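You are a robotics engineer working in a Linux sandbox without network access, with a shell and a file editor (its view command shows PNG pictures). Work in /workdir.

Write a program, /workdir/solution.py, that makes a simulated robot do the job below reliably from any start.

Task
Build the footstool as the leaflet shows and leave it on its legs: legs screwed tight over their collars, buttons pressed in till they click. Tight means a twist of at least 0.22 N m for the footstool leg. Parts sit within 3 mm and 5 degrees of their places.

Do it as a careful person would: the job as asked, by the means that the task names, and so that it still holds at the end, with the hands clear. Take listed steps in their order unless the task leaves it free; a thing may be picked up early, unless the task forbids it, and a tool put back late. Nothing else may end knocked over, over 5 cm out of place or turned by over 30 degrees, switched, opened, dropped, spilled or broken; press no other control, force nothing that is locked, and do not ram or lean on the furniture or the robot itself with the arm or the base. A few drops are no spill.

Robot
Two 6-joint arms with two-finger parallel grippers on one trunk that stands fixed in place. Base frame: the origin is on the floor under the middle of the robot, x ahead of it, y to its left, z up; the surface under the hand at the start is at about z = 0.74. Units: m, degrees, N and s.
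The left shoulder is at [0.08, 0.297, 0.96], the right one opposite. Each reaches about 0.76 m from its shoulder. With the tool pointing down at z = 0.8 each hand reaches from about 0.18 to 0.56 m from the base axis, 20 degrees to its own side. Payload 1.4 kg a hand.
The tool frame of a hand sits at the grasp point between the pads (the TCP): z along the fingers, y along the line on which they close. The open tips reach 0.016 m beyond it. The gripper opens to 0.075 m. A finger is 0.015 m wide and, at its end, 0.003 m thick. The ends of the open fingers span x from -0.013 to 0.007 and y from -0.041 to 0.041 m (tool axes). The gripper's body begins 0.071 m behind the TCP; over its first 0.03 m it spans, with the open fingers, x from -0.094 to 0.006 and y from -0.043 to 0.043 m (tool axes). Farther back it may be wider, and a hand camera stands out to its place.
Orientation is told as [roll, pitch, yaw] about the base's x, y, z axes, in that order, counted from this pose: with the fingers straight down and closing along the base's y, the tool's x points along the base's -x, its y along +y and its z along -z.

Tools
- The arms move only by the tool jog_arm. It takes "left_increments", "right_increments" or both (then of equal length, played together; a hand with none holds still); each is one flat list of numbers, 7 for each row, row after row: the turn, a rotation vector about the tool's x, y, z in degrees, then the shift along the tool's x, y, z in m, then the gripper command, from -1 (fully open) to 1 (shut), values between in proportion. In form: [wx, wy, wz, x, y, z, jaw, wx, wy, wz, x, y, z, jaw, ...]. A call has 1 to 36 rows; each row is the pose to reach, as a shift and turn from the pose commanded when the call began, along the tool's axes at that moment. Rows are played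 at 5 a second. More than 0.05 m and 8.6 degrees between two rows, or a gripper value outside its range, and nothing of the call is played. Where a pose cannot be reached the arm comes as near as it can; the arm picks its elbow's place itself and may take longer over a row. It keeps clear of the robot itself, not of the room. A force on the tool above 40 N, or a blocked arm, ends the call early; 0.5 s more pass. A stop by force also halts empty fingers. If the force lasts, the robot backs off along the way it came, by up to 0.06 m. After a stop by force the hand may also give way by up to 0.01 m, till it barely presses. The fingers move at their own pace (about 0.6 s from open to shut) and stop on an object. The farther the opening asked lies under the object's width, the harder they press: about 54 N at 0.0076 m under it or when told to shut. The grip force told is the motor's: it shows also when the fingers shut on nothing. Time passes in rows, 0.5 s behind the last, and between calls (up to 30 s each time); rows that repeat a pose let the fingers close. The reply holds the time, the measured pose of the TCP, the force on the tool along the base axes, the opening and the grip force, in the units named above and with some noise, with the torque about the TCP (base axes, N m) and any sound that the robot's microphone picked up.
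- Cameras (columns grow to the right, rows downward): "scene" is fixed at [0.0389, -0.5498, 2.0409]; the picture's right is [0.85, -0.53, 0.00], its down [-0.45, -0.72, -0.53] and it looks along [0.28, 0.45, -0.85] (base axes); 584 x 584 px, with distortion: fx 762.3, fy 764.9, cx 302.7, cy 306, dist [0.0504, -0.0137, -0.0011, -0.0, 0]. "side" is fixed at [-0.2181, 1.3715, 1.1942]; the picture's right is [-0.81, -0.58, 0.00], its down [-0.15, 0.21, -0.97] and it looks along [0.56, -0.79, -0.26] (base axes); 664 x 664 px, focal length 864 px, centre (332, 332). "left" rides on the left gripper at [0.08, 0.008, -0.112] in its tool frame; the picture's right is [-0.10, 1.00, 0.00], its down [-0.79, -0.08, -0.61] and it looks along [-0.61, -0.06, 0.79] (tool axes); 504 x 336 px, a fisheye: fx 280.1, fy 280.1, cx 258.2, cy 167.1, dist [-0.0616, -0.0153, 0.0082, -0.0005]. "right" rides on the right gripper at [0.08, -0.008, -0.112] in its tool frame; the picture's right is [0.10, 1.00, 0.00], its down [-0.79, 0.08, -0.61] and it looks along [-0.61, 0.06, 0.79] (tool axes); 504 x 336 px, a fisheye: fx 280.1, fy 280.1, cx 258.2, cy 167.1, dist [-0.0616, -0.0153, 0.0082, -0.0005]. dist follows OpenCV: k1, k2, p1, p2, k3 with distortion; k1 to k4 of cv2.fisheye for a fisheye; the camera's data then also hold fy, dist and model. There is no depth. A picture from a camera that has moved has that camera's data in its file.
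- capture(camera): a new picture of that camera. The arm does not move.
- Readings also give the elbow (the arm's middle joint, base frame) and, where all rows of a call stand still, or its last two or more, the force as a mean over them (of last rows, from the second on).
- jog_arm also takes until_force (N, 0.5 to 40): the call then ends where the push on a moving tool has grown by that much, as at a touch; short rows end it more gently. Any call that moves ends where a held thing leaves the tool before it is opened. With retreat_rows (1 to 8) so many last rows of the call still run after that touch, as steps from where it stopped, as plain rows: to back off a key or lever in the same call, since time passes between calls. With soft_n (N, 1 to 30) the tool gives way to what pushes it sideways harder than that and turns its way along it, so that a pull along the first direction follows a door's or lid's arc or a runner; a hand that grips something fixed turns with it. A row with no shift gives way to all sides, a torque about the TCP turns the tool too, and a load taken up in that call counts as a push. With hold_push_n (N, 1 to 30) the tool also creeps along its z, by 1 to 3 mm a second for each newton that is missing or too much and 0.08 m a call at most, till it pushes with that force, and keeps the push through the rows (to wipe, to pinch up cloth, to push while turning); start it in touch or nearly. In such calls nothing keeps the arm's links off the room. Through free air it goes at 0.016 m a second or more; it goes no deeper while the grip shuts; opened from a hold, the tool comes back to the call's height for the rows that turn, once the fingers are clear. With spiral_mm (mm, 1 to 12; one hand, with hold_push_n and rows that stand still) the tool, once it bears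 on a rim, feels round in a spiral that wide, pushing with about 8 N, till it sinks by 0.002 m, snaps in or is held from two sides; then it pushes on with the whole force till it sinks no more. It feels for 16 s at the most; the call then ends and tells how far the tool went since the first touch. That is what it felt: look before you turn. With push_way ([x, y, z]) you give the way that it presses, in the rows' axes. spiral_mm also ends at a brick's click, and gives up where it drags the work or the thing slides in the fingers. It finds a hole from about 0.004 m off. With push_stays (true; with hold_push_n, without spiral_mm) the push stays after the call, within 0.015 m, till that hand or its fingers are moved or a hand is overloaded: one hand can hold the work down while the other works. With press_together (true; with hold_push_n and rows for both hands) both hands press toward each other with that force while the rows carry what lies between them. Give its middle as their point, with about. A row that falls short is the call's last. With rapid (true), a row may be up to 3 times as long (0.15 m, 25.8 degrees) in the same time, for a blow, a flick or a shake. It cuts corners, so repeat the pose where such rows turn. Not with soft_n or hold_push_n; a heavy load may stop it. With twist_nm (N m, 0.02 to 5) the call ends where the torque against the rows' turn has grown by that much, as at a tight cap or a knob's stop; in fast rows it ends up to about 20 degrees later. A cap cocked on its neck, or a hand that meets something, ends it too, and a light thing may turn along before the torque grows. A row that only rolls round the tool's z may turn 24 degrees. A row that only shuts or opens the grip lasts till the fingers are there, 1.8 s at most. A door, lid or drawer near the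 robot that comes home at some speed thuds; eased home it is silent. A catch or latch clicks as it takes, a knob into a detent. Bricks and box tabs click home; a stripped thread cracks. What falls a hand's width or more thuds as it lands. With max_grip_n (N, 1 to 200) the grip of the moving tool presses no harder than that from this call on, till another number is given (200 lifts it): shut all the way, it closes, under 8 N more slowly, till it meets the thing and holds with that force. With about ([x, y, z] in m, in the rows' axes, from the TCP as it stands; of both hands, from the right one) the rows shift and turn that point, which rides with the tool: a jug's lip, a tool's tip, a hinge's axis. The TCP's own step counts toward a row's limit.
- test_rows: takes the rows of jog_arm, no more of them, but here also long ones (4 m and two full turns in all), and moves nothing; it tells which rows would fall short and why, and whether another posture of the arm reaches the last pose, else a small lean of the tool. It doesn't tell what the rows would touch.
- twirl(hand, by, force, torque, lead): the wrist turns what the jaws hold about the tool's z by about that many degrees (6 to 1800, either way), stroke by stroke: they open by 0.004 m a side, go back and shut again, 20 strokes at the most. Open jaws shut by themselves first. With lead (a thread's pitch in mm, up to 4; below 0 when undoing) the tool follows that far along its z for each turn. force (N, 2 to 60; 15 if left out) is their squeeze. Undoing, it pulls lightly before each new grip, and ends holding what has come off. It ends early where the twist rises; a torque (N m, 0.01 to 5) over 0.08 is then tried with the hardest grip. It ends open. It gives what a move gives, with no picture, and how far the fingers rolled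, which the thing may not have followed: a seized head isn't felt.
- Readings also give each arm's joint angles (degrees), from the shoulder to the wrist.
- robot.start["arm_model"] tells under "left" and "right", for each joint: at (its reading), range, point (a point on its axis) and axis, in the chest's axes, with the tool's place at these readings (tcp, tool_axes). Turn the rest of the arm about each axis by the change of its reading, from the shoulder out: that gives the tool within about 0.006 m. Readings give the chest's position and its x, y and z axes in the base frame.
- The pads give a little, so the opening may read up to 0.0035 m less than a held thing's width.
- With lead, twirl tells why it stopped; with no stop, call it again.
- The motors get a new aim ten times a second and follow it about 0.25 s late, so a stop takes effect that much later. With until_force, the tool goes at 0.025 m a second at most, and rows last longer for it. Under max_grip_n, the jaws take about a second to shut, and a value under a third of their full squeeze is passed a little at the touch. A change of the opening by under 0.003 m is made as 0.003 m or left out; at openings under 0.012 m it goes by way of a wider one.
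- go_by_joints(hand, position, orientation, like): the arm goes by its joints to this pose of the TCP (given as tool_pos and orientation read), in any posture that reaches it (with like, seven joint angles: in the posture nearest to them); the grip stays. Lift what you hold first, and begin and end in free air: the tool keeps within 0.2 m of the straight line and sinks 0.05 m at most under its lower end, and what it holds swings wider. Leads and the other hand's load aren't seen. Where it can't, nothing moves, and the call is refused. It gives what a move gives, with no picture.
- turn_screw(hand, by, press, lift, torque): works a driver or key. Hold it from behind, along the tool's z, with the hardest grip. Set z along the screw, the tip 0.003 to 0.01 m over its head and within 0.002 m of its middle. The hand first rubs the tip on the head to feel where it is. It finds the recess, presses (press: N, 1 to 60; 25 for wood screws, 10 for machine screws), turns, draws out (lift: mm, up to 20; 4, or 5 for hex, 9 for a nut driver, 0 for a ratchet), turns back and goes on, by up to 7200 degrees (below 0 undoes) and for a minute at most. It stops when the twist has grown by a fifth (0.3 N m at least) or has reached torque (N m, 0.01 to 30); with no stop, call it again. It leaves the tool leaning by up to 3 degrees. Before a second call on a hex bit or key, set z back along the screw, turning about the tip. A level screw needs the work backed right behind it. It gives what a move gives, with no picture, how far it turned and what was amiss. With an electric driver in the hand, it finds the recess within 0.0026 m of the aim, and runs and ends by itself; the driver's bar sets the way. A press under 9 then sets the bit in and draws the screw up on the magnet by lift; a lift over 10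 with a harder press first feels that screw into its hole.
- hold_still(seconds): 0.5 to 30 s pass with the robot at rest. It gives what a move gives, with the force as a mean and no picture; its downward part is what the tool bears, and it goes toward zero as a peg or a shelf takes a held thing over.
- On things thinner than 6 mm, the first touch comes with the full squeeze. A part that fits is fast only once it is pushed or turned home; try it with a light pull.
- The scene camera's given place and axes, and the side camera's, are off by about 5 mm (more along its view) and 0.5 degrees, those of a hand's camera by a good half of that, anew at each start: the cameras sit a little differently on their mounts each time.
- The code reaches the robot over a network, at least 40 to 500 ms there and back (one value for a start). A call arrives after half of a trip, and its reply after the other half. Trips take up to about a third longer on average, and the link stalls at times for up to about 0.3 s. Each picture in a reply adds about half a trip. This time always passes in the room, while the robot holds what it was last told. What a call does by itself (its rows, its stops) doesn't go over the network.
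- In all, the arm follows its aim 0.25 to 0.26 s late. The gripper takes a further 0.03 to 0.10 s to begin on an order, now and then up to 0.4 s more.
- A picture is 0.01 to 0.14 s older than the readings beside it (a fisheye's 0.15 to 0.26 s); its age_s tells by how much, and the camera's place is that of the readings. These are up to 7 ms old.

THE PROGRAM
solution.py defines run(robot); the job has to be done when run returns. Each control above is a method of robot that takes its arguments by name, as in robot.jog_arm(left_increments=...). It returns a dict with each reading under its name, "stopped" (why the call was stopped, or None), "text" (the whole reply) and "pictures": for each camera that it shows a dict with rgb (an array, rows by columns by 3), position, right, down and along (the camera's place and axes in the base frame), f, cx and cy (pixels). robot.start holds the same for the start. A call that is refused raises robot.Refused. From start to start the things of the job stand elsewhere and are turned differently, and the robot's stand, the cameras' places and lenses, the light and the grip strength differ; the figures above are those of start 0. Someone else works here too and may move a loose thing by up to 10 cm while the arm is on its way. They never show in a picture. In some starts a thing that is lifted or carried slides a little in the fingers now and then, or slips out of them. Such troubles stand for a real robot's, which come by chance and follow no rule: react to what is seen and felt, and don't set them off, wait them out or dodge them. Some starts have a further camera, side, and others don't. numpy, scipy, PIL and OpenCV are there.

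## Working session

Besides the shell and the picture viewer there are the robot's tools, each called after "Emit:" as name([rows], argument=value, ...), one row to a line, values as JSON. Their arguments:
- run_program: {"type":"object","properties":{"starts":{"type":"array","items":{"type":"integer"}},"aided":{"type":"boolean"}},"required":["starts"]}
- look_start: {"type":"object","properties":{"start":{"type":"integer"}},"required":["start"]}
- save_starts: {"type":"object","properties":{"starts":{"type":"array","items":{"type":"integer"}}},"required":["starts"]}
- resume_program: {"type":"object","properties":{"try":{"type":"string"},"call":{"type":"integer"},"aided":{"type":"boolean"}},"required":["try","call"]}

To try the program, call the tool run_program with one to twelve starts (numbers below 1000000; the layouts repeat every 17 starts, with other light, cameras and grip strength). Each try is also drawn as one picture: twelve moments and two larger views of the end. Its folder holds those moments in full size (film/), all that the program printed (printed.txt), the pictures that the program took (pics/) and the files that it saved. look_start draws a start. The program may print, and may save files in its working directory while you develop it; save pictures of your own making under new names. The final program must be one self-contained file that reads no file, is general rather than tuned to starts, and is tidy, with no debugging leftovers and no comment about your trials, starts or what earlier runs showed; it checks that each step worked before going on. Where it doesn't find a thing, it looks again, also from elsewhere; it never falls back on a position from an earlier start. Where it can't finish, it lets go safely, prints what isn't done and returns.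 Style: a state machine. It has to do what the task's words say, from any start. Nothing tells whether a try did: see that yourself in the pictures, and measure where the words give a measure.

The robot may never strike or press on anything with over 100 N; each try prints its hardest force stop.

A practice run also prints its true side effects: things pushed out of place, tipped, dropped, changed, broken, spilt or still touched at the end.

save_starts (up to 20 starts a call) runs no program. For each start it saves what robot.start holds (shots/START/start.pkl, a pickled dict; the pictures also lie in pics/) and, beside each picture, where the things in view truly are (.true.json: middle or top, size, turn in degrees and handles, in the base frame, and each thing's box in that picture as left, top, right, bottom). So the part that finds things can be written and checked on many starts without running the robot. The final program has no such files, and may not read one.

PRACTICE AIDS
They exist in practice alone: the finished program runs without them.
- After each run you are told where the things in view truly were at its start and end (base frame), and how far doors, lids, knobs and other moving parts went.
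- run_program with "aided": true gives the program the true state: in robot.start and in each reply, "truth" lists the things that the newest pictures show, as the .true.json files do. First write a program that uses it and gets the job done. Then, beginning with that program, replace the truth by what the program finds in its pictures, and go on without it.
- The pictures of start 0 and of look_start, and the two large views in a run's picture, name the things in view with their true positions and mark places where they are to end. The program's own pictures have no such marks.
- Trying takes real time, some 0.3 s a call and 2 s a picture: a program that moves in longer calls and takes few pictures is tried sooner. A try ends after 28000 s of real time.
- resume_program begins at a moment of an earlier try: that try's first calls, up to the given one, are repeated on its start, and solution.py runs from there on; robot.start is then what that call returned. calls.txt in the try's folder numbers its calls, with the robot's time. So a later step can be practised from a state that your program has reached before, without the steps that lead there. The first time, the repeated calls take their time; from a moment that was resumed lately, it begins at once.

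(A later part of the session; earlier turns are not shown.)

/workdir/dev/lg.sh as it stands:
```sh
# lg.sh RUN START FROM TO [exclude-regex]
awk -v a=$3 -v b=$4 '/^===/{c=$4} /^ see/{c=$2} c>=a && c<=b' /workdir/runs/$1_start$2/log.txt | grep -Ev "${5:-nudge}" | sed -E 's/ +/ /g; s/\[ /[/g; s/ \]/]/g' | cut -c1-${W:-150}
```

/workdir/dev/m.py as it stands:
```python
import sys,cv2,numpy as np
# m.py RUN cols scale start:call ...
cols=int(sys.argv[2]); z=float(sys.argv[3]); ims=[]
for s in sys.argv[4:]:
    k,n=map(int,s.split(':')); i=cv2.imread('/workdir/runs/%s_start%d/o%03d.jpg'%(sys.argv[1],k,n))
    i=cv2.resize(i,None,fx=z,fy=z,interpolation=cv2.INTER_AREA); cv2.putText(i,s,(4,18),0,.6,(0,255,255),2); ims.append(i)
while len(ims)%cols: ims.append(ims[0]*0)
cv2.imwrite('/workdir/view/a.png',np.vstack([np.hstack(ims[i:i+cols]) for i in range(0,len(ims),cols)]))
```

```bash
cd /workdir/dev; bash lg.sh 030 23 925 1130 | head -120
```

```text
 see 933 l [-0.14 0.29 -0.04] 
released [-0.15 -0.39 -0.12 -0.14 -0.4 -0.39] 
=== slats call 934 t 1971 cpu 99
=== pad call 935 t 1972 cpu 99
fetch pad at [0.386, 0.374, 0.772] left cost 14.9 pitch 74 False
 see 937 l [-0.14 0.02 0.37] 
grasp miss [2.66 -2.61 0.64]
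grip 0.0449 56.5
lifted [7.72 -22.55 55.89 19.37 3.32 1.19] [-0.2 -0.3 -5.8] 0.0449 0.0449
 see 949 l [0.06 0.18 -0.05] !pad:0.18/-1
slid 0.6 None [0. 0. 0. 0. 0. -0.] 0.0449
 see 950 l [-0. 0. 0.] !pad:0.26/-1
slid 0.6 None [0. 0. 0. 0. 0. -0.] 0.0449
pad: the pad at [0.394, 0.351, 0.827] or its place is not seen as expected
=== pad call 951 t 2002 cpu 100
 see 955 l [-0. -0. 0.] pad:0.62/2
slid 0.6170212765957447 0.9772727272727273 [-9.62 -13.5 -6.86 -3.66 -3.87 4.21] 0.0449
put down [-4.68 -5.12 -2.02 -0.84 -1.81 -1.09] [-0.2 0.9 -1.5]
let down 10 [0.72 -6.14 10.89 4.94 1.81 -0.14] [0.4 -4.8 0.9]
 see 967 l [0. 0.08 0.28] 
released [3.19 3.25 -0.12 -0.03 0.02 0.26] 
fetch pad at [0.384, 0.372, 0.772] left cost 17.4 pitch 76 False
 see 972 l [-0.21 -0.06 -0.89] 
grasp miss [-1.47 -9.32 -0.16]
grip 0.0451 56.6
lifted [2.95 -29.46 56.89 17.27 5.07 -0.42] [-0.2 -1.1 -5.6] 0.0451 0.0441
 see 984 l [-0.07 0.05 0.63] !pad:0.59/-1
slid 0.6 0.9523809523809523 [11.12 6.25 -29.62 -0.88 -11.61 -3.45] 0.0441
seen [32.15 -37.44 46.54 19.57 0.49 10.66]
pad: as it sits in the hand, the pad at [0.416, 0.336, 0.818] cannot be brought to [0.36 0.01 0.95]
=== pad call 985 t 2059 cpu 102
recover: as it sits in the hand, the pad at [0.414, 0.333, 0.844] cannot be brought to [0.38 0.37 0.77]
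recover: as it sits in the hand, the pad at [0.413, 0.349, 0.852] cannot be brought to [0.38 0.37 0.77]
lost sight of the pad at [0.414, 0.33, 0.779]
 see 1013 l [-0.32 1.81 -0.84] !sto:0.54/-1 sla:0.86/31
 see 1015 l [0.17 -1.75 0.81] !sto:0.14/-1
 find pad tilt 0 [427.8 253.08 772.44] match 0.89
fetch pad at [0.428, 0.253, 0.772] left cost 12.7 pitch 76 False
 see 1017 l [0.36 0.08 0.41] 
grasp miss [-2.53 -8.88 -1.]
grip 0.0449 57.0
lifted [24.83 -7.38 61.31 20.21 5.54 2.95] [1. 2.5 -6.9] 0.0449 0.0445
 see 1028 l [-0.01 0.02 -0.19] !pad:0.38/-1
slid 0.6 None [-0. 0. 0. 0. 0. -0.] 0.0445
 see 1029 l [-0. 0. -0.] !pad:0.53/-1
slid 0.6 None [-0. 0. 0. 0. 0. -0.] 0.0445
pad: the pad at [0.448, 0.244, 0.833] or its place is not seen as expected
=== pad call 1030 t 2145 cpu 105
recover: the left arm finds no free way
recover: the left arm finds no free way
lost sight of the pad at [0.443, 0.24, 0.788]
 see 1058 l [-0. 0.01 -0.] !sto:0.18/-1 !sla:0.17/-1
 see 1060 l [0. 0. -0.] !sto:0.25/-1
 find pad tilt 0 [436.32 182.16 772.53] match 0.93
fetch pad at [0.436, 0.182, 0.773] left cost 19.4 pitch 74 False
 see 1062 l [0.21 -0.01 0.11] 
grasp miss [-4.62 -3.15 1.08]
grip 0.0441 56.9
lifted [30.5 -13.89 75.14 17.83 6.04 1.69] [0. 0.3 -7.1] 0.0441 0.0441
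 see 1072 l [0.01 0.03 -0.08] pad:0.59/1
slid 0.5897435897435898 0.64 [-2.42 25.54 -2.82 7.48 4.44 -5.29] 0.0441
seen [29.15 -9.25 49.59 25.75 10.97 -2.51]
pad: as it sits in the hand, the pad at [0.461, 0.172, 0.822] cannot be brought to [0.36 0.01 0.95]
=== pad call 1073 t 2253 cpu 131
recover: as it sits in the hand, the pad at [0.46, 0.173, 0.84] cannot be brought to [0.43 0.18 0.77]
recover: as it sits in the hand, the pad at [0.455, 0.188, 0.848] cannot be brought to [0.43 0.18 0.77]
lost sight of the pad at [0.459, 0.178, 0.752]
 see 1104 l [0. 0. -0.] !sto:0.23/-1 !sla:0.32/-1 !sla:0.32/-1
 see 1106 l [-0. -0. -0.] !sto:0.19/-1
 see 1108 l [-0. 0. -0.] !sto:0.20/-1 !sla:0.28/-1 !but:0.32/-1
 see 1112 r [-0.68 0.41 -0.13] !sto:0.12/-1 !rac:0.06/-1 !sla:0.24/-1 !sla:0.09/-1 !but:0.00/-1
 find pad tilt 0 [463.94 144.49 772.48] match 0.75
fetch pad at [0.464, 0.144, 0.772] left cost 13.1 pitch 76 False
 see 1115 l [0.07 -0.19 0.07] 
grasp miss [-7.66 -10.27 -1.02]
grip 0.0445 57.3
lifted [26.58 -10.83 61.42 20.81 1.08 2.82] [2.1 1. -7.3] 0.0445 0.0445
 see 1125 l [0.09 0.1 -0.05] !pad:0.02/-1
slid 0.6 None [-0. 0. 0. 0. 0. -0.] 0.0445
 see 1126 l [0. 0. 0.] !pad:0.17/-1
slid 0.6 None [-0. 0. 0. 0. 0. -0.] 0.0445
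pad: the pad at [0.485, 0.134, 0.834] or its place is not seen as expected
=== pad call 1127 t 2371 cpu 140
```

```bash
cd /workdir/dev; for k in 18 21 22 24 26 27 31; do echo "## $k"; awk '/^=== pad/{p=1} /^=== buttons/{p=0} p' ../runs/030_start$k/log.txt | grep -Ev "nudge" | sed -E 's/ +/ /g; s/\[ /[/g; s/ \]/]/g' | uniq | cut -c1-130 | head -${N:-32}; done | head -230
```

```text
## 18
=== pad call 819 t 1677 cpu 85
fetch pad at [0.41, 0.592, 0.772] left cost 7.8 pitch 74 False
 see 822 l [-0.4 0.78 0.47] 
grasp miss [3.01 -4.29 0.]
grip 0.0452 59.1
lifted [23.82 0.67 48.46 1.97 18.55 1.23] [-0.1 2.3 -6.9] 0.0452 0.0451
 see 831 l [0.37 -0.79 -0.34] !but:0.07/-1 !pad:0.53/-1
slid 0.6 0.9649122807017544 [-2.24 -6.66 4. -5.75 3.99 0.68] 0.0451
seen [23.75 -4.54 55.12 3.32 13.21 -3.33]
 see 834 l [0.17 -0.02 0.06] pad:1.00/15
pad [-0.94 -3.46 47.91 4.09 0.59 0.09] [4.2 2.3 -6.3] true [-1. -3. 86.] yaw 0 tilt 6
 see 835 r [-0.08 0.05 -0.15] 
pad [-1.34 -5.24 45.75 5.46 0.87 0.27] [4.2 2.3 -6.3] true [-1. -4. 86.] yaw 0 tilt 6
 see 839 l [-0.08 -0.28 0.17] pad:1.00/2
pad [-0.47 0.29 26.15 1.98 -0.04 -0.23] [0.4 -0.9 -1.8] true [0. 0. 66.] yaw -1 tilt 2
 see 840 r [0.13 0.18 0.28] 
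pad [-0.18 -1.87 25.99 2.05 0.13 -0.05] [0.4 -0.9 -1.8] true [0. 0. 66.] yaw -1 tilt 2
pad [-0.09 -1.58 9.41 1.5 1.69 0.01] [1.2 -1.5 1.3] true [0. 1. 50.] yaw 0 tilt 2
pad [-1.88 -2.37 4.46 2.41 0.41 0.3] [5.2 0.1 -3.5] true [-1. -1. 44.] yaw 0 tilt 3
 see 846 l [-0.03 0.01 0.19] pad:1.00/5
pad [-1.9 -0.62 2.45 0.64 -0.43 0.07] [-4.1 -2.1 4.3] true [0. 0. 42.] yaw 0 tilt 1
 see 847 r [0.04 0.21 0.41] 
pad [-2.08 -2.98 1.45 0.95 -0.07 0.49] [-4.1 -2.1 4.3] true [0. 0. 42.] yaw 0 tilt 1
 see 851 r [0.12 0.04 0.07] 
pad [-0.09 -1.29 -2.36 -0.19 0.21 1.48] [-1.6 -2.3 0.8] true [0. 0. 39.] yaw 0 tilt 0
## 21
=== pad call 987 t 1751 cpu 96
fetch pad at [0.452, 0.503, 0.772] left cost 5.2 pitch 72 False
 see 990 l [0.68 -0.24 0.78] 
grasp miss [-0.88 -4.6 2.27]
grip 0.0452 57.4
lifted [24.22 1.06 48.77 8.23 17.22 1.18] [1.2 3.2 -5.9] 0.0452 0.0445
 see 1001 l [-0.21 0.24 -0.06] pad:0.74/2
slid 0.7428571428571429 0.8913043478260869 [-8.71 6.45 -5.77 -1.17 3.57 -0.95] 0.0445
seen [27.6 -6.17 39.62 8.64 16.31 -2.55]
 see 1005 l [0.19 0.06 0.04] pad:0.85/1
pad [-4.75 -0.96 47.79 2.07 0.88 -0.22] [-1.6 0.5 -2.5] true [-12. 14. 97.] yaw 0 tilt 1
 see 1006 r [0.57 0.12 -0.46] pad:0.99/54
pad [-11.21 13.95 55.35 -0.07 0.88 -0.2] [-1.6 0.5 -2.5] true [-12. 14. 97.] yaw 0 tilt 1
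 see 1010 l [0.27 0.05 -0.75] pad:1.00/35
pad [-0.85 -1.26 23.6 2.64 0.53 -0.04] [4.5 1. -6.5] true [-1. -1. 64.] yaw 0 tilt 3
 see 1011 r [0.2 0.18 0.22] 
pad [-1.87 -2.49 22.82 2.75 0.45 -0.19] [4.5 1. -6.5] true [-1. -1. 64.] yaw 0 tilt 3
pad [-0.38 -1.7 1.85 2.36 0.48 -0.06] [-0.4 -0.7 -1.5] true [0. -1. 44.] yaw 0 tilt 2
 see 1016 l [0.02 -0.11 1.22] pad:0.97/6
pad [-1.42 -0.85 1.92 1.08 -0.39 0.19] [1.4 -0.4 0.9] true [0. 0. 42.] yaw 0 tilt 1
 see 1017 r [0.12 0.17 0.17] 
pad [-2.07 -3.14 1.74 0.87 -0.32 0.06] [1.4 -0.4 0.9] true [0. 0. 42.] yaw 0 tilt 1
 see 1022 r [0.05 -0.05 0.] 
pad [-0.23 0.77 -2.38 -0.2 0.19 -0.25] [-0.6 -1. -1.7] true [0. 1. 39.] yaw 0 tilt 0
## 22
=== pad call 932 t 1773 cpu 84
fetch pad at [0.356, 0.472, 0.772] left cost 9.2 pitch 71 False
 see 935 l [-0.45 1.03 -0.34] 
grasp miss [1.62 -2.02 0.63]
grip 0.0446 50.9
lifted [25.84 0.77 64.06 0.61 18.07 0.4] [-0.4 1.6 -5.1] 0.0446 0.0439
 see 946 l [0.04 -0.55 -0.03] pad:1.00/1
seen [26.05 6.9 62.71 1.9 18.13 3.56]
STOP ['time: 1801.5', "left joints allow a turn about the tool's z of: [150.0, -100.0]", 'stopped in row 9 (left hand): the held t
pad: the left arm was stopped: stopped in row 9 (left hand): the held thing left the tool; the commanded pose is now the measured 
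=== pad call 948 t 1803 cpu 85
lost sight of the pad at [0.423, 0.486, 0.946]
 see 952 l [-0.02 -0.01 -0.01] 
 see 954 l [0.06 0.09 0.12] 
 find pad tilt 0 [395.67 498.02 772.52] match 0.92
fetch pad at [0.396, 0.498, 0.773] left cost 17.1 pitch 72 False
 see 956 l [-0.26 0.02 -0.33] 
grasp miss [-2.65 0.81 2.22]
grip 0.0454 50.3
lifted [-4.55 20.8 58.94 -17.7 -3.92 0.18] [-0.2 0.2 -5.4] 0.0454 0.0441
 see 967 l [0.1 -0.02 0.2] pad:1.00/1
seen [-5.93 21.06 57.03 -17.13 -5.17 -0.55]
 see 971 l [0.34 0.76 2.36] pad:1.00/1
pad [2.93 7.72 55.66 -1.1 2.01 -0.12] [-3.1 6. -3.8] true [4. 7. 96.] yaw 0 tilt 2
 see 972 r [0.09 -0.79 0.44] !sto:0.62/-1
pad [4.61 5.99 55.55 -1.23 1.57 -0.65] [-3.1 6. -3.8] true [4. 7. 96.] yaw 0 tilt 2
 see 976 l [0.05 0.11 -0.1] pad:1.00/5
pad [2.89 0.94 25.39 -1.5 2.1 -0.44] [-2. 2. -2.6] true [4. 0. 65.] yaw -1 tilt 3
 see 977 r [0.2 -0.1 -0.04] 
pad [3.87 -0.18 25.16 -1.58 2.21 -0.74] [-2. 2. -2.6] true [4. 0. 65.] yaw -1 tilt 3
pad [3.19 -1.18 13.26 0.92 3.44 -0.91] [-0.4 4.4 1.9] true [3. -1. 54.] yaw -1 tilt 4
pad [0.42 -2.56 4.62 -1.38 1.78 0.41] [0. 2. -5.4] true [1. 0. 44.] yaw 1 tilt 2
## 24
=== pad call 990 t 1772 cpu 145
fetch pad at [0.443, 0.601, 0.772] left cost 6.5 pitch 72 False
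 see 992 l [0.13 0.6 0.89] 
grasp miss [1.22 -5.28 0.83]
grip 0.0452 52.9
lifted [22.51 -1.49 45.67 8.19 17.39 0.71] [1.3 3.2 -7.] 0.0452 0.0447
 see 1001 l [-1.82 1.65 -1.83] but:0.97/43 pad:1.00/3
seen [19.32 -2.64 48.77 8.26 14.37 0.59]
 see 1005 l [0.01 -2.43 1.63] pad:1.00/0
pad [-7.59 -7.38 54.01 1.33 1.13 -1.85] [-4.5 -1.3 -3.4] true [-7. -7. 94.] yaw -2 tilt 2
 see 1006 r [0.56 -0.09 0.51] 
pad [-7.78 -8.12 54.55 1.24 1.04 -1.63] [-4.5 -1.3 -3.4] true [-7. -7. 94.] yaw -2 tilt 2
 see 1010 l [-0.08 0.08 -1.] pad:1.00/1
pad [1.48 -0.27 26.48 2. 1. -0.04] [2.7 0.6 -6.] true [3. 1. 67.] yaw 0 tilt 2
 see 1011 r [0.01 0.19 0.16] 
pad [1.42 -0.71 26.55 2.01 1.16 0.12] [2.7 0.6 -6.] true [3. 1. 67.] yaw 0 tilt 2
pad [0.88 -1.3 3.87 1.71 1.71 -0.01] [1.1 0.9 -0.9] true [1. 0. 44.] yaw 0 tilt 2
 see 1017 l [-0.08 0.03 0.13] pad:1.00/1
pad [-1.65 -1.23 3.29 1.01 -0.1 -0.13] [-0.1 0.3 4.4] true [1. 0. 43.] yaw 0 tilt 1
 see 1018 r [0.12 0.02 0.23] 
pad [-0.27 -1.81 3.11 0.93 -0.04 -0.] [-0.1 0.3 4.4] true [1. 0. 43.] yaw 0 tilt 1
 see 1022 r [0.02 0.06 0.06] 
pad [-0.46 -0.21 -1.62 -0.09 0.17 -0.4] [1.1 0.1 -2.] true [0. 1. 39.] yaw 0 tilt 0
## 26
=== pad call 842 t 1494 cpu 103
fetch pad at [0.43, 0.586, 0.773] left cost 11.8 pitch 74 False
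 see 844 l [0.27 -0.04 0.42] 
grasp miss [4.91 -2.83 -0.52]
grip 0.0452 53.0
lifted [11.91 -17.22 48.09 17.45 9.19 0.11] [2.8 5.4 -6.5] 0.0452 0.0452
 see 856 l [0. -0.1 -0.28] !pad:0.00/-1
slid 0.6 None [-0. 0. 0. 0. 0. 0.] 0.0452
 see 857 l [-0. -0. 0.] !pad:0.00/-1
slid 0.6 None [-0. 0. 0. 0. 0. 0.] 0.0452
pad: the pad at [0.442, 0.568, 0.82] or its place is not seen as expected
=== pad call 858 t 1517 cpu 104
 see 862 l [-0. -0.02 0.01] !pad:0.00/-1
slid 0.6 None [-0. 0. 0. 0. 0. 0.] 0.0452
put down [2.43 -0.1 0.49 1.55 -1.14 -0.61] [-1.3 -3.9 -1.8]
let down 8 [2.47 -7. -3.81 8.9 4.98 0.82] [-1.7 -4. -0.7]
 see 875 l [-0.05 0.09 0.2] 
released [4.64 -10.58 -0.04 -0.01 0.01 4.46] 
fetch pad at [0.437, 0.575, 0.773] left cost 13.5 pitch 74 False
 see 880 l [-0.08 0.23 -0.28] 
grasp miss [4.72 -8.03 -2.1]
grip 0.0448 53.0
lifted [16.96 -8.6 48.76 18.81 9.95 1.6] [2.3 4.3 -6.4] 0.0448 0.045
 see 892 l [0.03 -0.27 0.05] !pad:0.00/-1
slid 0.6 None [0. 0. 0. -0. 0. -0.] 0.045
 see 893 l [0. -0. 0.] !pad:0.00/-1
slid 0.6 None [0. 0. 0. -0. 0. -0.] 0.045
pad: the pad at [0.453, 0.565, 0.821] or its place is not seen as expected
=== pad call 894 t 1565 cpu 106
 see 898 l [-0. -0.02 0.01] !pad:0.00/-1
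slid 0.6 None [0. 0. 0. -0. 0. -0.] 0.0448
put down [2.24 -5.6 -0.38 -1.09 0.56 -0.31] [-3. -4.3 -1.4]
## 27
=== pad call 746 t 1608 cpu 60
fetch pad at [0.498, 0.548, 0.772] left cost 11.8 pitch 67 False
 see 748 l [0.27 0.51 0.58] 
grasp miss [3.86 -4.13 1.65]
grip 0.0443 58.9
lifted [26.65 3.46 69.81 3.69 17.72 0.64] [0.4 2.1 -7.] 0.0443 0.0443
 see 760 l [-0.06 -0.01 -0.18] !but:0.14/-1 pad:1.00/2
seen [29.52 -2.55 74.54 4.55 15.16 -0.39]
 see 763 l [-0.18 -0.05 -0.02] pad:1.00/3
pad [-0.76 -1.9 51.78 2.54 1.22 -0.56] [3.2 2. -5.8] true [-1. -2. 91.] yaw 0 tilt 3
 see 764 r [-0.14 -0.26 -1.05] 
pad [-2.1 -3.41 50.92 3. 1.49 -0.36] [3.2 2. -5.8] true [-1. -2. 91.] yaw 0 tilt 3
 see 768 l [0.19 0.18 0.28] pad:0.96/3
pad [-0.55 -2.28 25.79 1.81 1.06 -0.25] [-2.5 -1.7 -2.6] true [0. -2. 66.] yaw 0 tilt 2
 see 769 r [0.17 0.18 0.29] 
pad [-0.75 -3.61 25.47 1.9 1.13 -0.3] [-2.5 -1.7 -2.6] true [0. -2. 66.] yaw 0 tilt 2
pad [1.78 -0.07 13.72 1.64 0.87 0.14] [-0.4 1.6 1.9] true [3. 1. 54.] yaw 1 tilt 2
pad [-2.13 -1.87 5.6 2.06 0.61 0.11] [4. 0.6 -5.9] true [0. 0. 45.] yaw 1 tilt 2
 see 774 l [-0.03 -0.15 -0.3] pad:1.00/4
pad [-0.95 0.09 2.65 0.69 -0.84 -0.1] [-5.4 -2.7 3.2] true [0. 0. 43.] yaw 0 tilt 1
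 see 775 r [0.14 0.2 0.44] 
pad [-1.01 -1.25 2.13 0.56 -0.49 -0.08] [-5.4 -2.7 3.2] true [0. 0. 43.] yaw 0 tilt 1
 see 780 r [0.02 0.07 0.07] 
pad [-0.97 0.47 -2.88 -0.15 0.52 -0.89] [0.6 -0.3 -2.8] true [0. 0. 39.] yaw 0 tilt 0
## 31
=== pad call 862 t 1702 cpu 63
fetch pad at [0.599, 0.501, 0.772] left cost 8.3 pitch 71 False
 see 864 l [0.33 0.13 0.87] 
grasp miss [1.12 -3.86 1.29]
grip 0.0449 51.3
lifted [24.26 0.65 62.71 0.28 18.26 -0.06] [1.6 2. -5.9] 0.0449 0.0441
 see 873 l [-0.11 -0.22 -0.56] pad:0.97/1
seen [27.55 11.86 55.97 2.44 19.47 4.67]
pad: the left arm cannot reach its goal
=== pad call 874 t 1726 cpu 63
 see 878 l [-0.01 -0.01 -0.04] pad:1.00/0
put down [-2.01 0.21 1.05 -0.53 0.56 0.1] [-2.2 -2. -2.2]
let down 10 [3.31 -2.12 9.37 2.74 5.4 -0.69] [-2.4 -1.4 2.4]
 see 889 l [0.35 -0.7 0.52] 
released [5.65 6.05 -0.01 -0.02 0. 3.1] 
fetch pad at [0.602, 0.507, 0.772] left cost 11.9 pitch 71 False
 see 894 l [0.04 0.1 0.24] !but:0.08/-1
grasp miss [2.78 -8.3 0.99]
grip 0.0441 51.8
lifted [28.26 11.32 69.23 1.41 17.44 0.71] [2.2 2.4 -6.3] 0.0441 0.0441
 see 904 l [-0.31 0.5 -0.5] pad:0.97/13
seen [17.49 -3.55 73.61 2.77 15.71 -2.43]
 see 907 l [0.1 0.07 -0.27] pad:1.00/2
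pad [-2.22 -0.94 51.18 1.86 1.61 -0.07] [0.9 0.9 -2.5] true [-2. -1. 90.] yaw 1 tilt 3
 see 908 r [0.08 0. -0.17] 
pad [-1.68 -1.73 49.52 2.28 2.32 0.79] [0.9 0.9 -2.5] true [-2. -1. 90.] yaw 1 tilt 3
 see 912 l [0.11 0.13 0.46] pad:1.00/2
pad [0.41 -0.83 28.8 1.49 1.07 0.] [0. 0.7 -3.2] true [0. -1. 69.] yaw 0 tilt 2
 see 913 r [0.18 0.16 0.54] 
pad [-0.11 -1.68 28.91 1.27 1.32 -0.11] [0. 0.7 -3.2] true [0. -1. 69.] yaw 0 tilt 2
pad [0.06 -1.92 6.91 1.28 2.41 -0.1] [0.6 0.2 -2.1] true [0. -1. 47.] yaw 0 tilt 3
 see 919 l [-0. -0. -0.08] pad:1.00/2
```

```bash
cd /workdir/dev; python m.py 030 3 0.6 19:885 19:894 19:939 19:942 19:943 19:948 23:937 23:949 23:955 23:984 23:1028 23:1072
```

```text
(no output)
```

```bash
ls -la /workdir/view/a.png
```

```text
-rw-r--r-- 1 agent agent 3540746 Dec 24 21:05 /workdir/view/a.png
```

View /workdir/view/a.png

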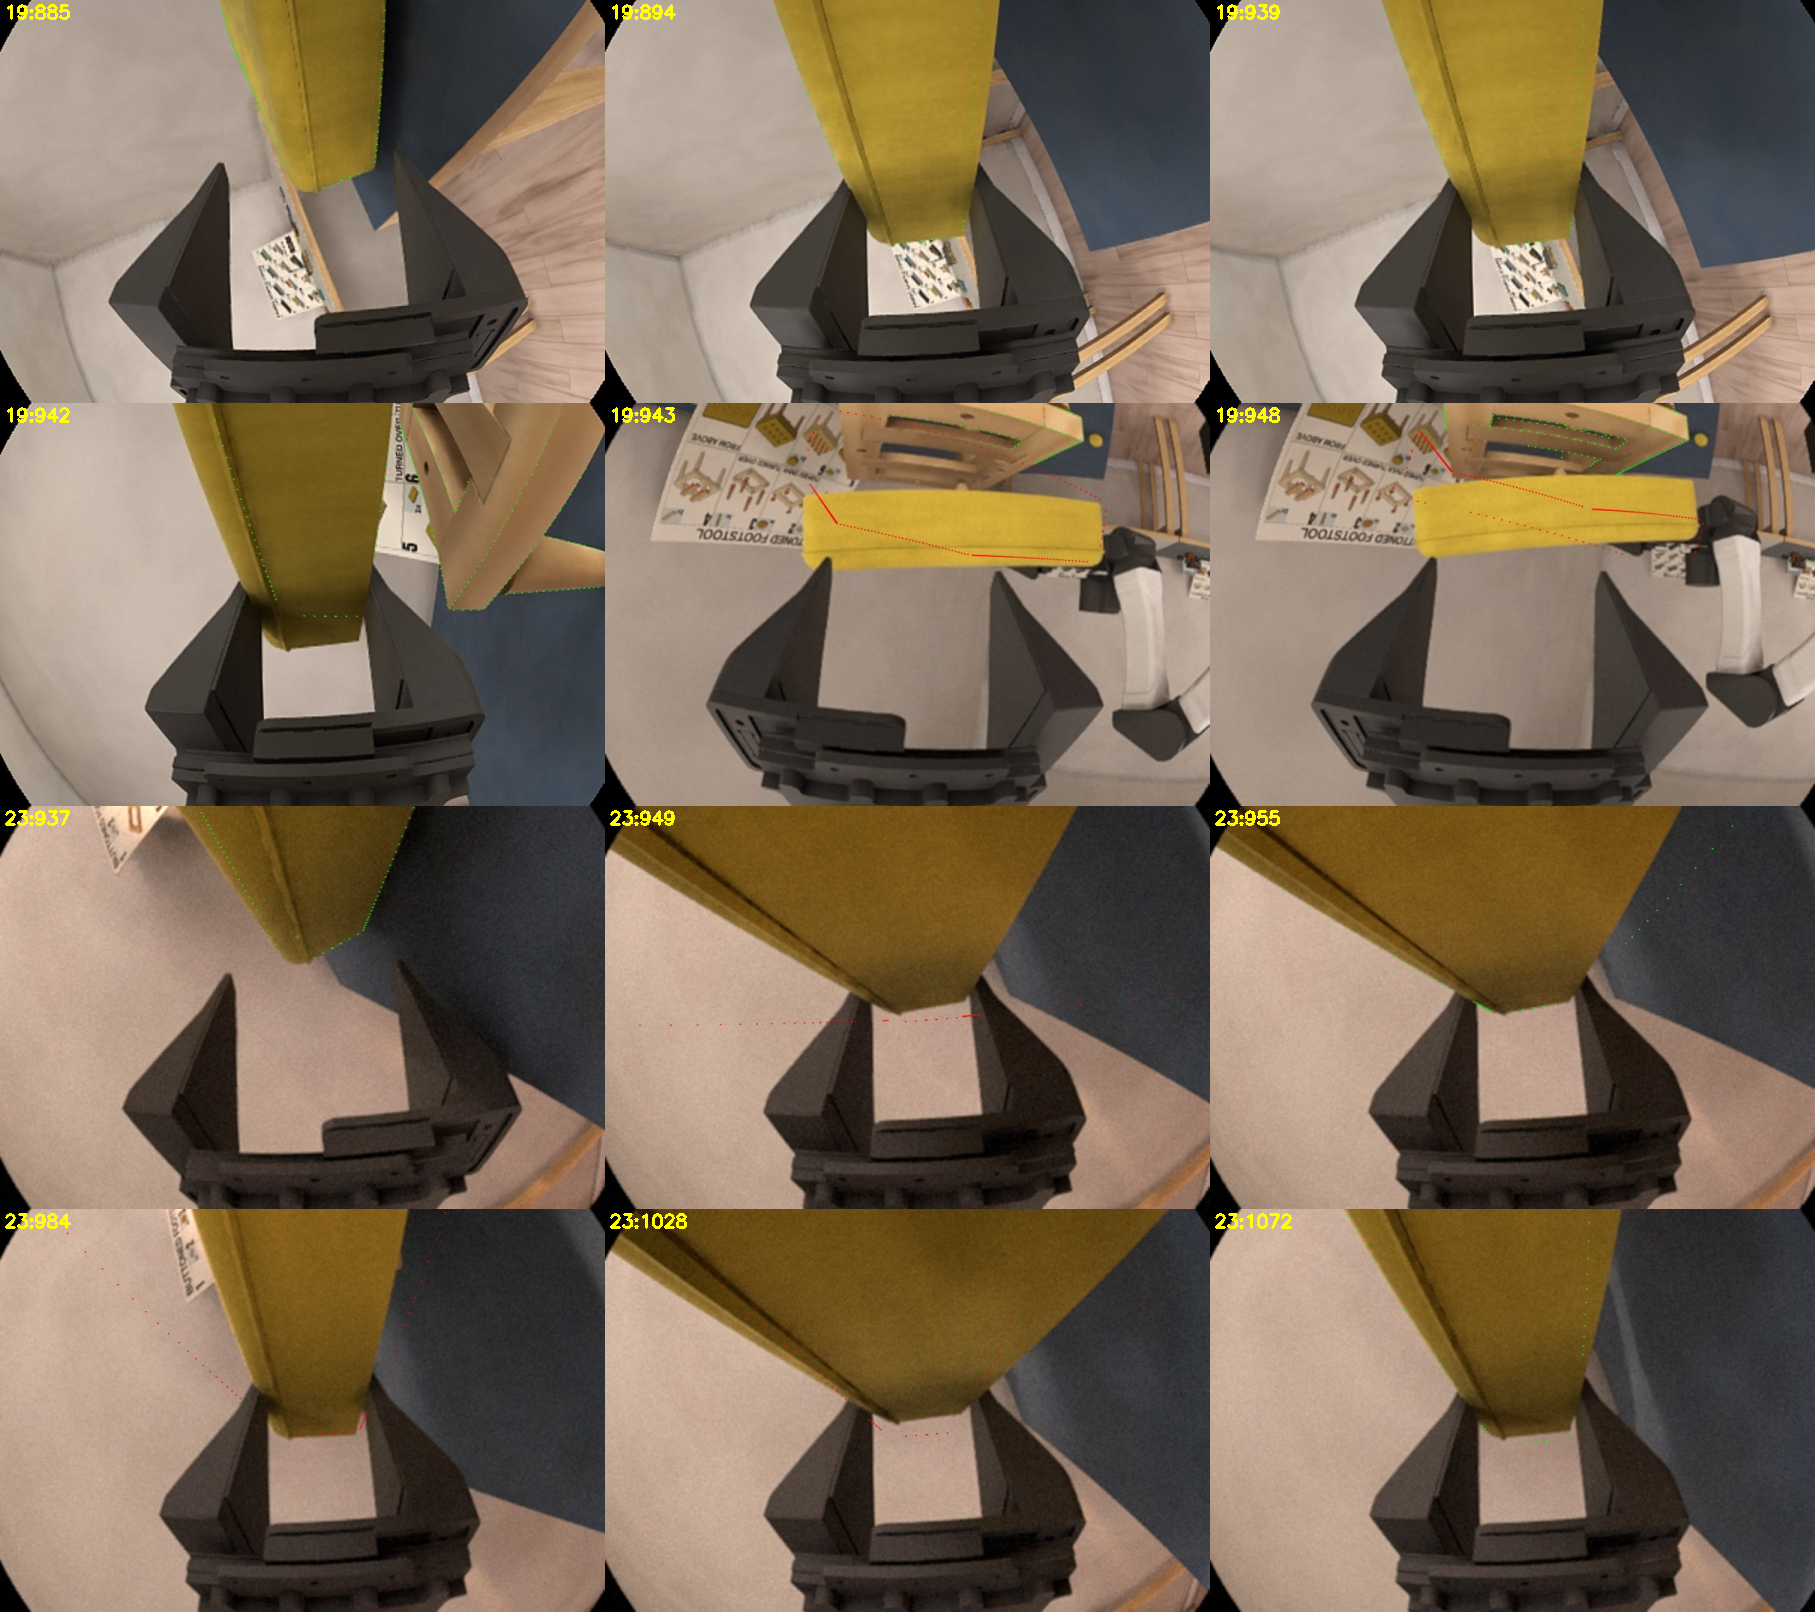

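```bash
cd /workdir/dev; cat src/25_trace.py src/30_world.py
```

```text
# ---------------------------------------------------------------- fitting a part's outline to a picture

def hidden(eye, P, bodies, margin):
    """Whether points lie behind any of these bodies, each a shape with its pose."""
    behind = np.zeros(len(P), bool)
    sight = unit(P - eye)
    for shape, T in bodies:
        near = ~behind & (norm(cross(T[:3, 3] - eye, sight)) < shape.radius + margin)
        if near.any():
            back = inv(T)
            own_eye, points = carry(back, eye), carry(back, P[near])
            behind[near] = np.any([solid.hides(own_eye, points, margin) for solid in shape.solids], 0)
    return behind


PATCH = grid(*[np.arange(-24, 25) * MM] * 2, [0]).reshape(49, 49, 3)


def eyelet(view, T, hole):
    """Looks for the metal ring of a hole in the pad, by its lack of colour. Gives how far it lies from where
    it is expected, if it shows in full, and whether the hole is plainly covered."""
    sight, pixels = carry(inv(T), view.pose[:3, 3]) - hole, view.project(carry(T, hole + PATCH))
    free, out = view.free(pixels), norm(PATCH)
    if sight[2] / norm(sight) ** 2 < 1.3 or unit(sight)[2] < 0.25 or free.mean() < 0.3:
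        return None, False
    red, _, blue = sample(view.smooth, pixels).transpose(2, 0, 1)
    colour = (red - blue) / (red + 10)
    bare = np.float32(np.where(free, ramp(colour / max(0.2, np.percentile(colour[free], 70)), 0.8, 0.4), 1))
    core, around = (cv2.filter2D(bare, -1, np.float32(mask / mask.sum())[15:-15, 15:-15])
                    for mask in (out < 3 * MM, np.abs(out - 8 * MM) < MM))
    merit = np.where(out < 0.017, core - 10 * around, -1)
    if merit.max() < 0.5:
        return None, core[out < 6 * MM].max() < 0.25
    own = bare * (norm(PATCH - PATCH.reshape(-1, 3)[merit.argmax()]) < 7.5 * MM)
    return np.tensordot(own, PATCH, 2) / own.sum(), False


class Trace:
    """The outline that a shape should show at a pose, and how it must move to match the picture."""

    NOISE = 0.55

    def __init__(self, view, shape, T, others):
        self.view, self.shape, self.start, self.others = view, shape, T, others
        self.twist, self.swell = np.zeros(6), 0.0
        self.match = self.foreign = self.bare = 0.0
        self.draw()

    def draw(self):
        """Work out the visible outline at the pose reached so far."""
        view, T = self.view, moved(self.start, self.twist)
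        eye = view.pose[:3, 3]
        P, out, contour = self.shape.outline(carry(inv(T), eye))
        own = ~hidden(carry(inv(T), eye), P, [(self.shape, np.eye(4))] * (self.shape in (FRAME, STOOL, FOOTSTOOL)), -0.2 * MM)
        world = carry(T, P)
        shown = own & view.free(view.project(world)) & (norm(world - view.palm) > 0.045)
        shown[shown] = ~hidden(eye, world[shown], self.others, 1.5 * MM)
        if self.shape is BUTTON:  # It does not stand out against the pad.
            shown &= ~hidden(eye, world + unit(world - eye), [body for body in self.others if body[0].holes.size], 4 * MM)
        self.share = (shown & contour).sum() / max(1, (own & contour).sum())
        self.points, self.out, self.contour = P[shown], out[shown], contour[shown]

    def linear(self):
        """Pixels of the outline, the way across it there, and how far a twist moves it that way."""
        T = moved(self.start, self.twist)
        P, out = carry(T, self.points), self.out @ T[:3, :3].T
        pixels, G = self.view.slopes(P, T[:3, 3])
        along = np.einsum("nij,nj->ni", G[:, :, :3], cross(out, P - self.view.pose[:3, 3]))
        across = unit(along)[:, ::-1] * [1, -1]
        across *= np.sign(np.einsum("ni,nij,nj->n", across, G[:, :, :3], out))[:, None]
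        return pixels, across, np.einsum("ni,nij->nj", across, G), G.mean(0)

    def slide(self, spread):
        """Shift the whole outline to where the part's colour fills it best."""
        pixels, across, _, G = self.linear()
        S = G @ spread @ G.T + np.eye(2)
        reach = min(45.0, 3.5 * np.sqrt(np.linalg.eigvalsh(S)[1]))
        some = np.flatnonzero(self.contour)[::1 + self.contour.sum() // 50]
        shifts = grid(*[np.linspace(-reach, reach, 2 * int(reach / 1.5) + 1)] * 2, [0])[:, :2]
        colours = self.view.colours
        image = (np.float32(colours["warm"]) + colours[self.shape.colour]) / 510
        inner, outer = (sample(image, shifts[:, None] + pixels[some] + k * across[some]) for k in (-2, 2))
        merit = (inner - outer).mean(1) - 0.012 * np.einsum("ni,ij,nj->n", shifts, np.linalg.inv(S), shifts)
        self.twist = spread @ G.T @ np.linalg.solve(S, shifts[merit.argmax()])

    def edges(self, pixels, across, reach):
        """How far across the outline the likeliest edge lies at each point, and how clear it is."""
        offsets = np.arange(-reach - 1.5, reach + 1.51, 0.5)
        spots = pixels[:, None] + across[:, None] * offsets[:, None]
        rgb = sample(self.view.smooth, spots, cv2.INTER_CUBIC)
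        change = (rgb[:, 3:] - rgb[:, :-3]) / 1.5
        cooling = np.maximum(0, change @ [-0.6, -0.4, 0.85]) * self.contour[:, None]
        strength = norm(change) / 1.7 + 2 * cooling
        offsets = offsets[1:-4] + 0.75
        before, here, after = strength[:, :-2], strength[:, 1:-1], strength[:, 2:]
        clear = np.minimum(here / (rgb[:, 2:-3].mean(2) + 25), 0.25) / 0.25
        if reach > 3:
            warm = self.view.shows("warm", spots)
            clear = clear * (0.5 + 0.5 * (warm[:, :-5] - warm[:, 5:]))
        clear = clear * (here >= before) * (here > after) * self.view.free(spots[:, 2:-3], 1)
        best = np.arange(len(pixels)), (clear * np.exp(-(offsets / reach) ** 2)).argmax(1)
        between = (after - before)[best] / (2 * here - before - after + 1e-6)[best].clip(1e-6) / 4
        return offsets[best[1]] + np.clip(between, -0.25, 0.25), ramp(clear[best], 0.08, 0.4)

    def find_holes(self):
        """The holes that show, and their pixels."""
        T = moved(self.start, self.twist)
        found = [(hole, eyelet(self.view, T, hole)[0]) for hole in self.shape.holes]
        self.holes, off = np.array([pair for pair in found if pair[1] is not None]).reshape(-1, 2, 3).transpose(1, 0, 2)
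        self.hole_pixels = self.view.project(carry(T, self.holes + off))

    def hole_misfits(self):
        """How a twist moves the holes in the picture, and how far off they are."""
        T = moved(self.start, self.twist)
        pixels, G = self.view.slopes(carry(T, self.holes), T[:3, 3])
        return G.reshape(-1, 6), (self.hole_pixels - pixels).ravel()

    def fit(self, spread):
        """Fit the pose, which is known beforehand to within this covariance. Tells if it matches."""
        self.find_holes()
        if len(self.holes) < 2 and self.contour.sum() >= 8:
            self.slide(spread)
            self.find_holes()
        by_holes = len(self.holes) > 1
        if by_holes:
            G, misfit = self.hole_misfits()
            self.twist = spread @ G.T @ np.linalg.solve(G @ spread @ G.T + np.eye(len(G)), misfit + G @ self.twist)
        prior = np.linalg.inv(np.pad(spread + 1e-9 * np.eye(6), (0, 1)) + np.diag([0] * 6 + [0.2 ** 2]))
        for reach in (8, 5, 3, 2, 1.5) if self.shape.radius > 0.03 else (4, 3, 2, 1.5):
            if reach > 2:
                self.draw()
            if self.contour.sum() < (1 if by_holes else 8):
                return False
            pixels, across, J, _ = self.linear()
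            misfit, clear = self.edges(pixels + across * (self.swell * self.contour)[:, None], across, reach)
            crowding = np.sum(norm(pixels[:, None] - pixels) < 3, 1) * (1 + len(self.holes)) ** 2
            trust = clear * np.where(self.contour, 1, 0.4 * (reach < 3)) / crowding + 1e-9
            rows, more = self.hole_misfits()
            J, misfit = np.vstack([np.c_[J, self.contour], np.pad(rows, ((0, 0), (0, 1)))]), np.r_[misfit, more]
            noise = np.r_[self.NOISE / np.sqrt(trust), np.full(len(more), 0.25)] * max(1, reach / 2)
            step, weights = robust_step(J, misfit, noise, prior, np.r_[self.twist, self.swell], reach * 0.7)
            self.twist, self.swell = self.twist + step[:6], self.swell + step[6]
        self.left, more = np.split(misfit - J @ step, [len(pixels)])
        inside = self.view.shows("table", pixels - 2.5 * across)[self.contour] < 0.5
        self.match = np.mean(inside & ((np.abs(self.left) < 1) & (clear > 0.1))[self.contour])
        self.match = min(1, self.match + 0.25 * by_holes * np.sum(norm(more.reshape(-1, 2)) < 1))
        self.bare = 1 - inside.mean()
        self.foreign = np.mean(self.view.shows("warm", pixels - 2.5 * across)[self.contour] < 0.35)
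        self.summarise(J, weights, misfit - J @ step)
        return self.match > 0.55 and (by_holes or self.foreign < 0.35)

    def summarise(self, J, weights, left):
        """Boil the fit down to six measurements of the twist, each with a noise of one."""
        info = J.T @ (J * weights[:, None])
        pull = J.T @ (weights * (left + J @ np.r_[self.twist, self.swell]))
        share = info[:6, 6] / (info[6, 6] + 0.2 ** -2)
        info, pull = info[:6, :6] - np.outer(share, info[6, :6]), pull[:6] - share * pull[6]
        sight = self.start[:3, 3] - self.view.pose[:3, 3]
        blur = 0.12 * norm(sight) / self.view.focal[0] + 0.08 * MM
        floor = np.diag(np.repeat([blur, blur / self.shape.radius], 3))
        floor[:3, :3] += 1.5 * blur / self.shape.radius * np.outer(sight, unit(sight))
        strengths, ways = np.linalg.eigh(floor @ info @ floor)
        strengths = np.maximum(strengths, 1e-9)
        gain = np.sqrt(strengths / (1 + strengths))
        self.rows = gain[:, None] * ways.T @ inv(floor)
        self.misfit = gain * (ways.T @ floor @ pull) / strengths


# ---------------------------------------------------------------- what is known of the table

# The kinds of things, in the order in which a picture is searched for them, and how many there are at first.
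KIT = {FRAME: 1, STOOL: 0, FOOTSTOOL: 0, RACK: 1, SLAT: 2, PAD: 1, LEG: 4, BUTTON: 8, COLLAR: 4}
RESTING = np.r_[4 * MM, 4 * MM, 0.25 * MM, 0.12 * DEG, 0.12 * DEG, 3 * DEG]
SEATED = np.r_[[0.6 * MM] * 3, [0.6 * DEG] * 3]
END_FOR_END = rz(np.array([0, np.pi]))


class World:
    """The parts, where they are believed to be, and how sure that is."""

    def __init__(self, arms):
        self.arms, self.parts, self.belief = arms, [], Belief()
        self.table, self.kit, self.stranded = None, dict(KIT), []
        self.fixtures = [(PLATFORM, np.eye(4))]

    def enter(self, errors):
        """Start an arm's estimate: amid its room, the fingertips lie near where they are read."""
        self.belief.forget(errors, errors.spread)
        middle = np.array([0.42, 0.26 * SIDE[errors.side], 0.88])
        posture = inverse(errors.side, pose(middle)), np.zeros(6)
        H = self.belief.effects([(errors, errors.hand_effects(middle, *posture)[:3])])
        self.belief.update(H / (2 * MM), (middle - errors.hand(*posture)[:3, 3]) / (2 * MM))

    def add(self, shape, T, spread=RESTING):
        """Enter a part. If it is one that was lost from sight, what it bore comes back with it."""
        part = Part(shape, T)
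        self.parts.append(part)
        self.belief.forget(part, spread)
        for rider in [rider for rider in self.stranded if rider.bearer.shape is shape]:
            part.local = T @ pose(R=END_FOR_END[int(T[:3, 0] @ rider.bearer.pose[:3, 0] < 0)])
            rider.bearer = part
            self.stranded.remove(rider)
            self.parts.append(rider)
            self.belief.forget(rider, SEATED)
        return part

    def remove(self, gone):
        self.parts = [part for part in self.parts if part not in gone]
        self.belief.drop(gone)

    def lose(self, part):
        part.local, part.bearer = part.pose, None
        self.stranded += self.family(part)
        self.remove([part] + self.family(part))

    def unite(self, part, shape):
        """From now on a part and all that it is joined to count as one, of this shape."""
        pieces = [part.bearer or part] + self.family(part.bearer or part)
        for piece in pieces:
            self.kit[piece.shape] -= 1
        self.put(part, None, part.pose, SEATED)
        self.remove(set(pieces) - {part})
        part.shape = shape
        self.kit[shape] += 1

    def doubt(self, part, spread):
        """The part may have shifted and turned by this much: along the base's axes, or a hand's and about its nip."""
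        held = part.bearer in self.arms
        A = lever(part.local[:3, 3] - NIP) if held else np.kron(np.eye(2), part.base()[:3, :3].T)
        self.belief.blur(part, A @ np.diag(spread ** 2) @ A.T)

    def of(self, shape):
        return [part for part in self.parts if part.shape is shape]

    def missing(self, shape):
        return self.kit[shape] - sum(part.shape is shape for part in self.parts + self.stranded)

    def fitted(self, shape):
        return [part for part in self.of(shape) if isinstance(part.bearer, Part)]

    def open_seats(self, shape):
        return [seat for seat in SEATS[shape]
                if all(norm(part.local[:3, 3] - seat[:3, 3]) > 0.02 for part in self.fitted(shape))]

    def bodies(self, *but):
        return [(part.shape, part.pose) for part in self.parts if part not in but]

    def family(self, item):
        """The parts that a hand or a part bears, and those that they bear."""
        borne = [part for part in self.parts if part.bearer is item]
        return borne + [more for part in borne for more in self.family(part)]

    def put(self, part, bearer, T, spread):
        """From now on the part is at this pose, give or take, and goes along with its bearer."""
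        part.bearer = bearer
        part.local = inv(part.base()) @ T
        self.belief.forget(part, np.zeros(6))
        self.doubt(part, spread)

    def effects(self, item, point):
        """How the values of the belief move a part or a hand, as a twist about a point."""
        if item is None:
            return []
        if isinstance(item, Arm):
            return [(item.errors, item.errors.hand_effects(point, item.q, item.slack, item.load_torques()))]
        own = lever(point - item.place) @ np.kron(np.eye(2), item.base()[:3, :3])
        return [(item, own)] + self.effects(item.bearer, point)

    def seen_from(self, view, part):
        own = (view.arm.errors, -lever(part.place - view.pose[:3, 3]) @ view.effects)
        return self.belief.effects([own] + self.effects(part, part.place))

    def observe(self, view):
        """Correct the belief by a picture, and note in the view which parts it shows and which it should."""
        self.belief.enter_posture(view)
        view.traces = {}  # DEV
        for part in sorted(self.parts, key=lambda part: (part.bearer in self.arms, list(KIT).index(part.shape))):
            self.match(view, part)

    def find_again(self, view, part, guesses, spread, least=0.7):
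        """Look for a part at each of these poses, give or take. Tells whether it is at one of them."""
        others, best = self.bodies(part, *self.family(part)) + self.fixtures, None
        for T in guesses:
            trace = Trace(view, part.shape, T, others)
            if trace.share > 0.3 and trace.fit(np.diag(spread ** 2)) and trace.match > (best.match if best else least):
                best = trace
        if best:
            self.put(part, part.bearer, moved(best.start, best.twist), spread)
        return bool(best) and self.match(view, part)

    def covers_hole(self, view, button):
        """Whether the picture shows that the hole under a button is covered."""
        pad = button.bearer
        off, covered = eyelet(view, pad.pose, np.r_[button.local[:2, 3], PAD_HALF]) if pad in view.seen else (None, False)
        if covered:
            button.misses, view.seen[button] = 0, 1.0
        elif off is not None:
            button.misses += 1
            view.missed.add(button)
        return covered

    def find_seated(self, view):
        """Enter missing buttons where the picture shows holes covered that were thought empty."""
        for stool in view.seen.keys() & self.of(FOOTSTOOL):
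            for seat in self.open_seats(BUTTON):
                if self.missing(BUTTON) and eyelet(view, stool.pose, np.r_[seat[:2, 3], PAD_HALF])[1]:
                    self.put(self.add(BUTTON, seat), stool, stool.pose @ seat, SEATED)

    def match(self, view, part):
        """Correct the belief by one part's outline, if the picture shows it about where it is expected."""
        view.locate()
        distance = norm(part.place - view.pose[:3, 3]) - part.shape.radius
        if distance > 0.55:
            return False
        if part.shape is BUTTON and isinstance(part.bearer, Part):
            return self.covers_hole(view, part)
        large = part.shape.radius > 0.1
        trace = Trace(view, part.shape, part.pose, self.bodies(part) + self.fixtures)
        if trace.contour.sum() < 8 or trace.share < 0.3 and not large:
            return False
        H = self.seen_from(view, part)
        spread = H @ self.belief.P @ H.T
        view.traces[part] = trace  # DEV
        trace.ok = False  # DEV
        if trace.fit(2 * spread):
            S = trace.rows @ spread @ trace.rows.T + np.eye(6)
            trace.surprise = trace.misfit @ np.linalg.solve(S, trace.misfit)
            if trace.surprise < 60:
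                self.belief.update(trace.rows @ H, trace.misfit)
                view.locate()
                part.misses = 0
                view.seen[part] = trace.match
                view.missed.discard(part)
                trace.ok = True  # DEV
                return True
        view.missed.add(part)
        part.misses += bool(trace.share > (0.3 if large else 0.7) and distance < 0.36 and trace.bare > 0.4)
        return False
```

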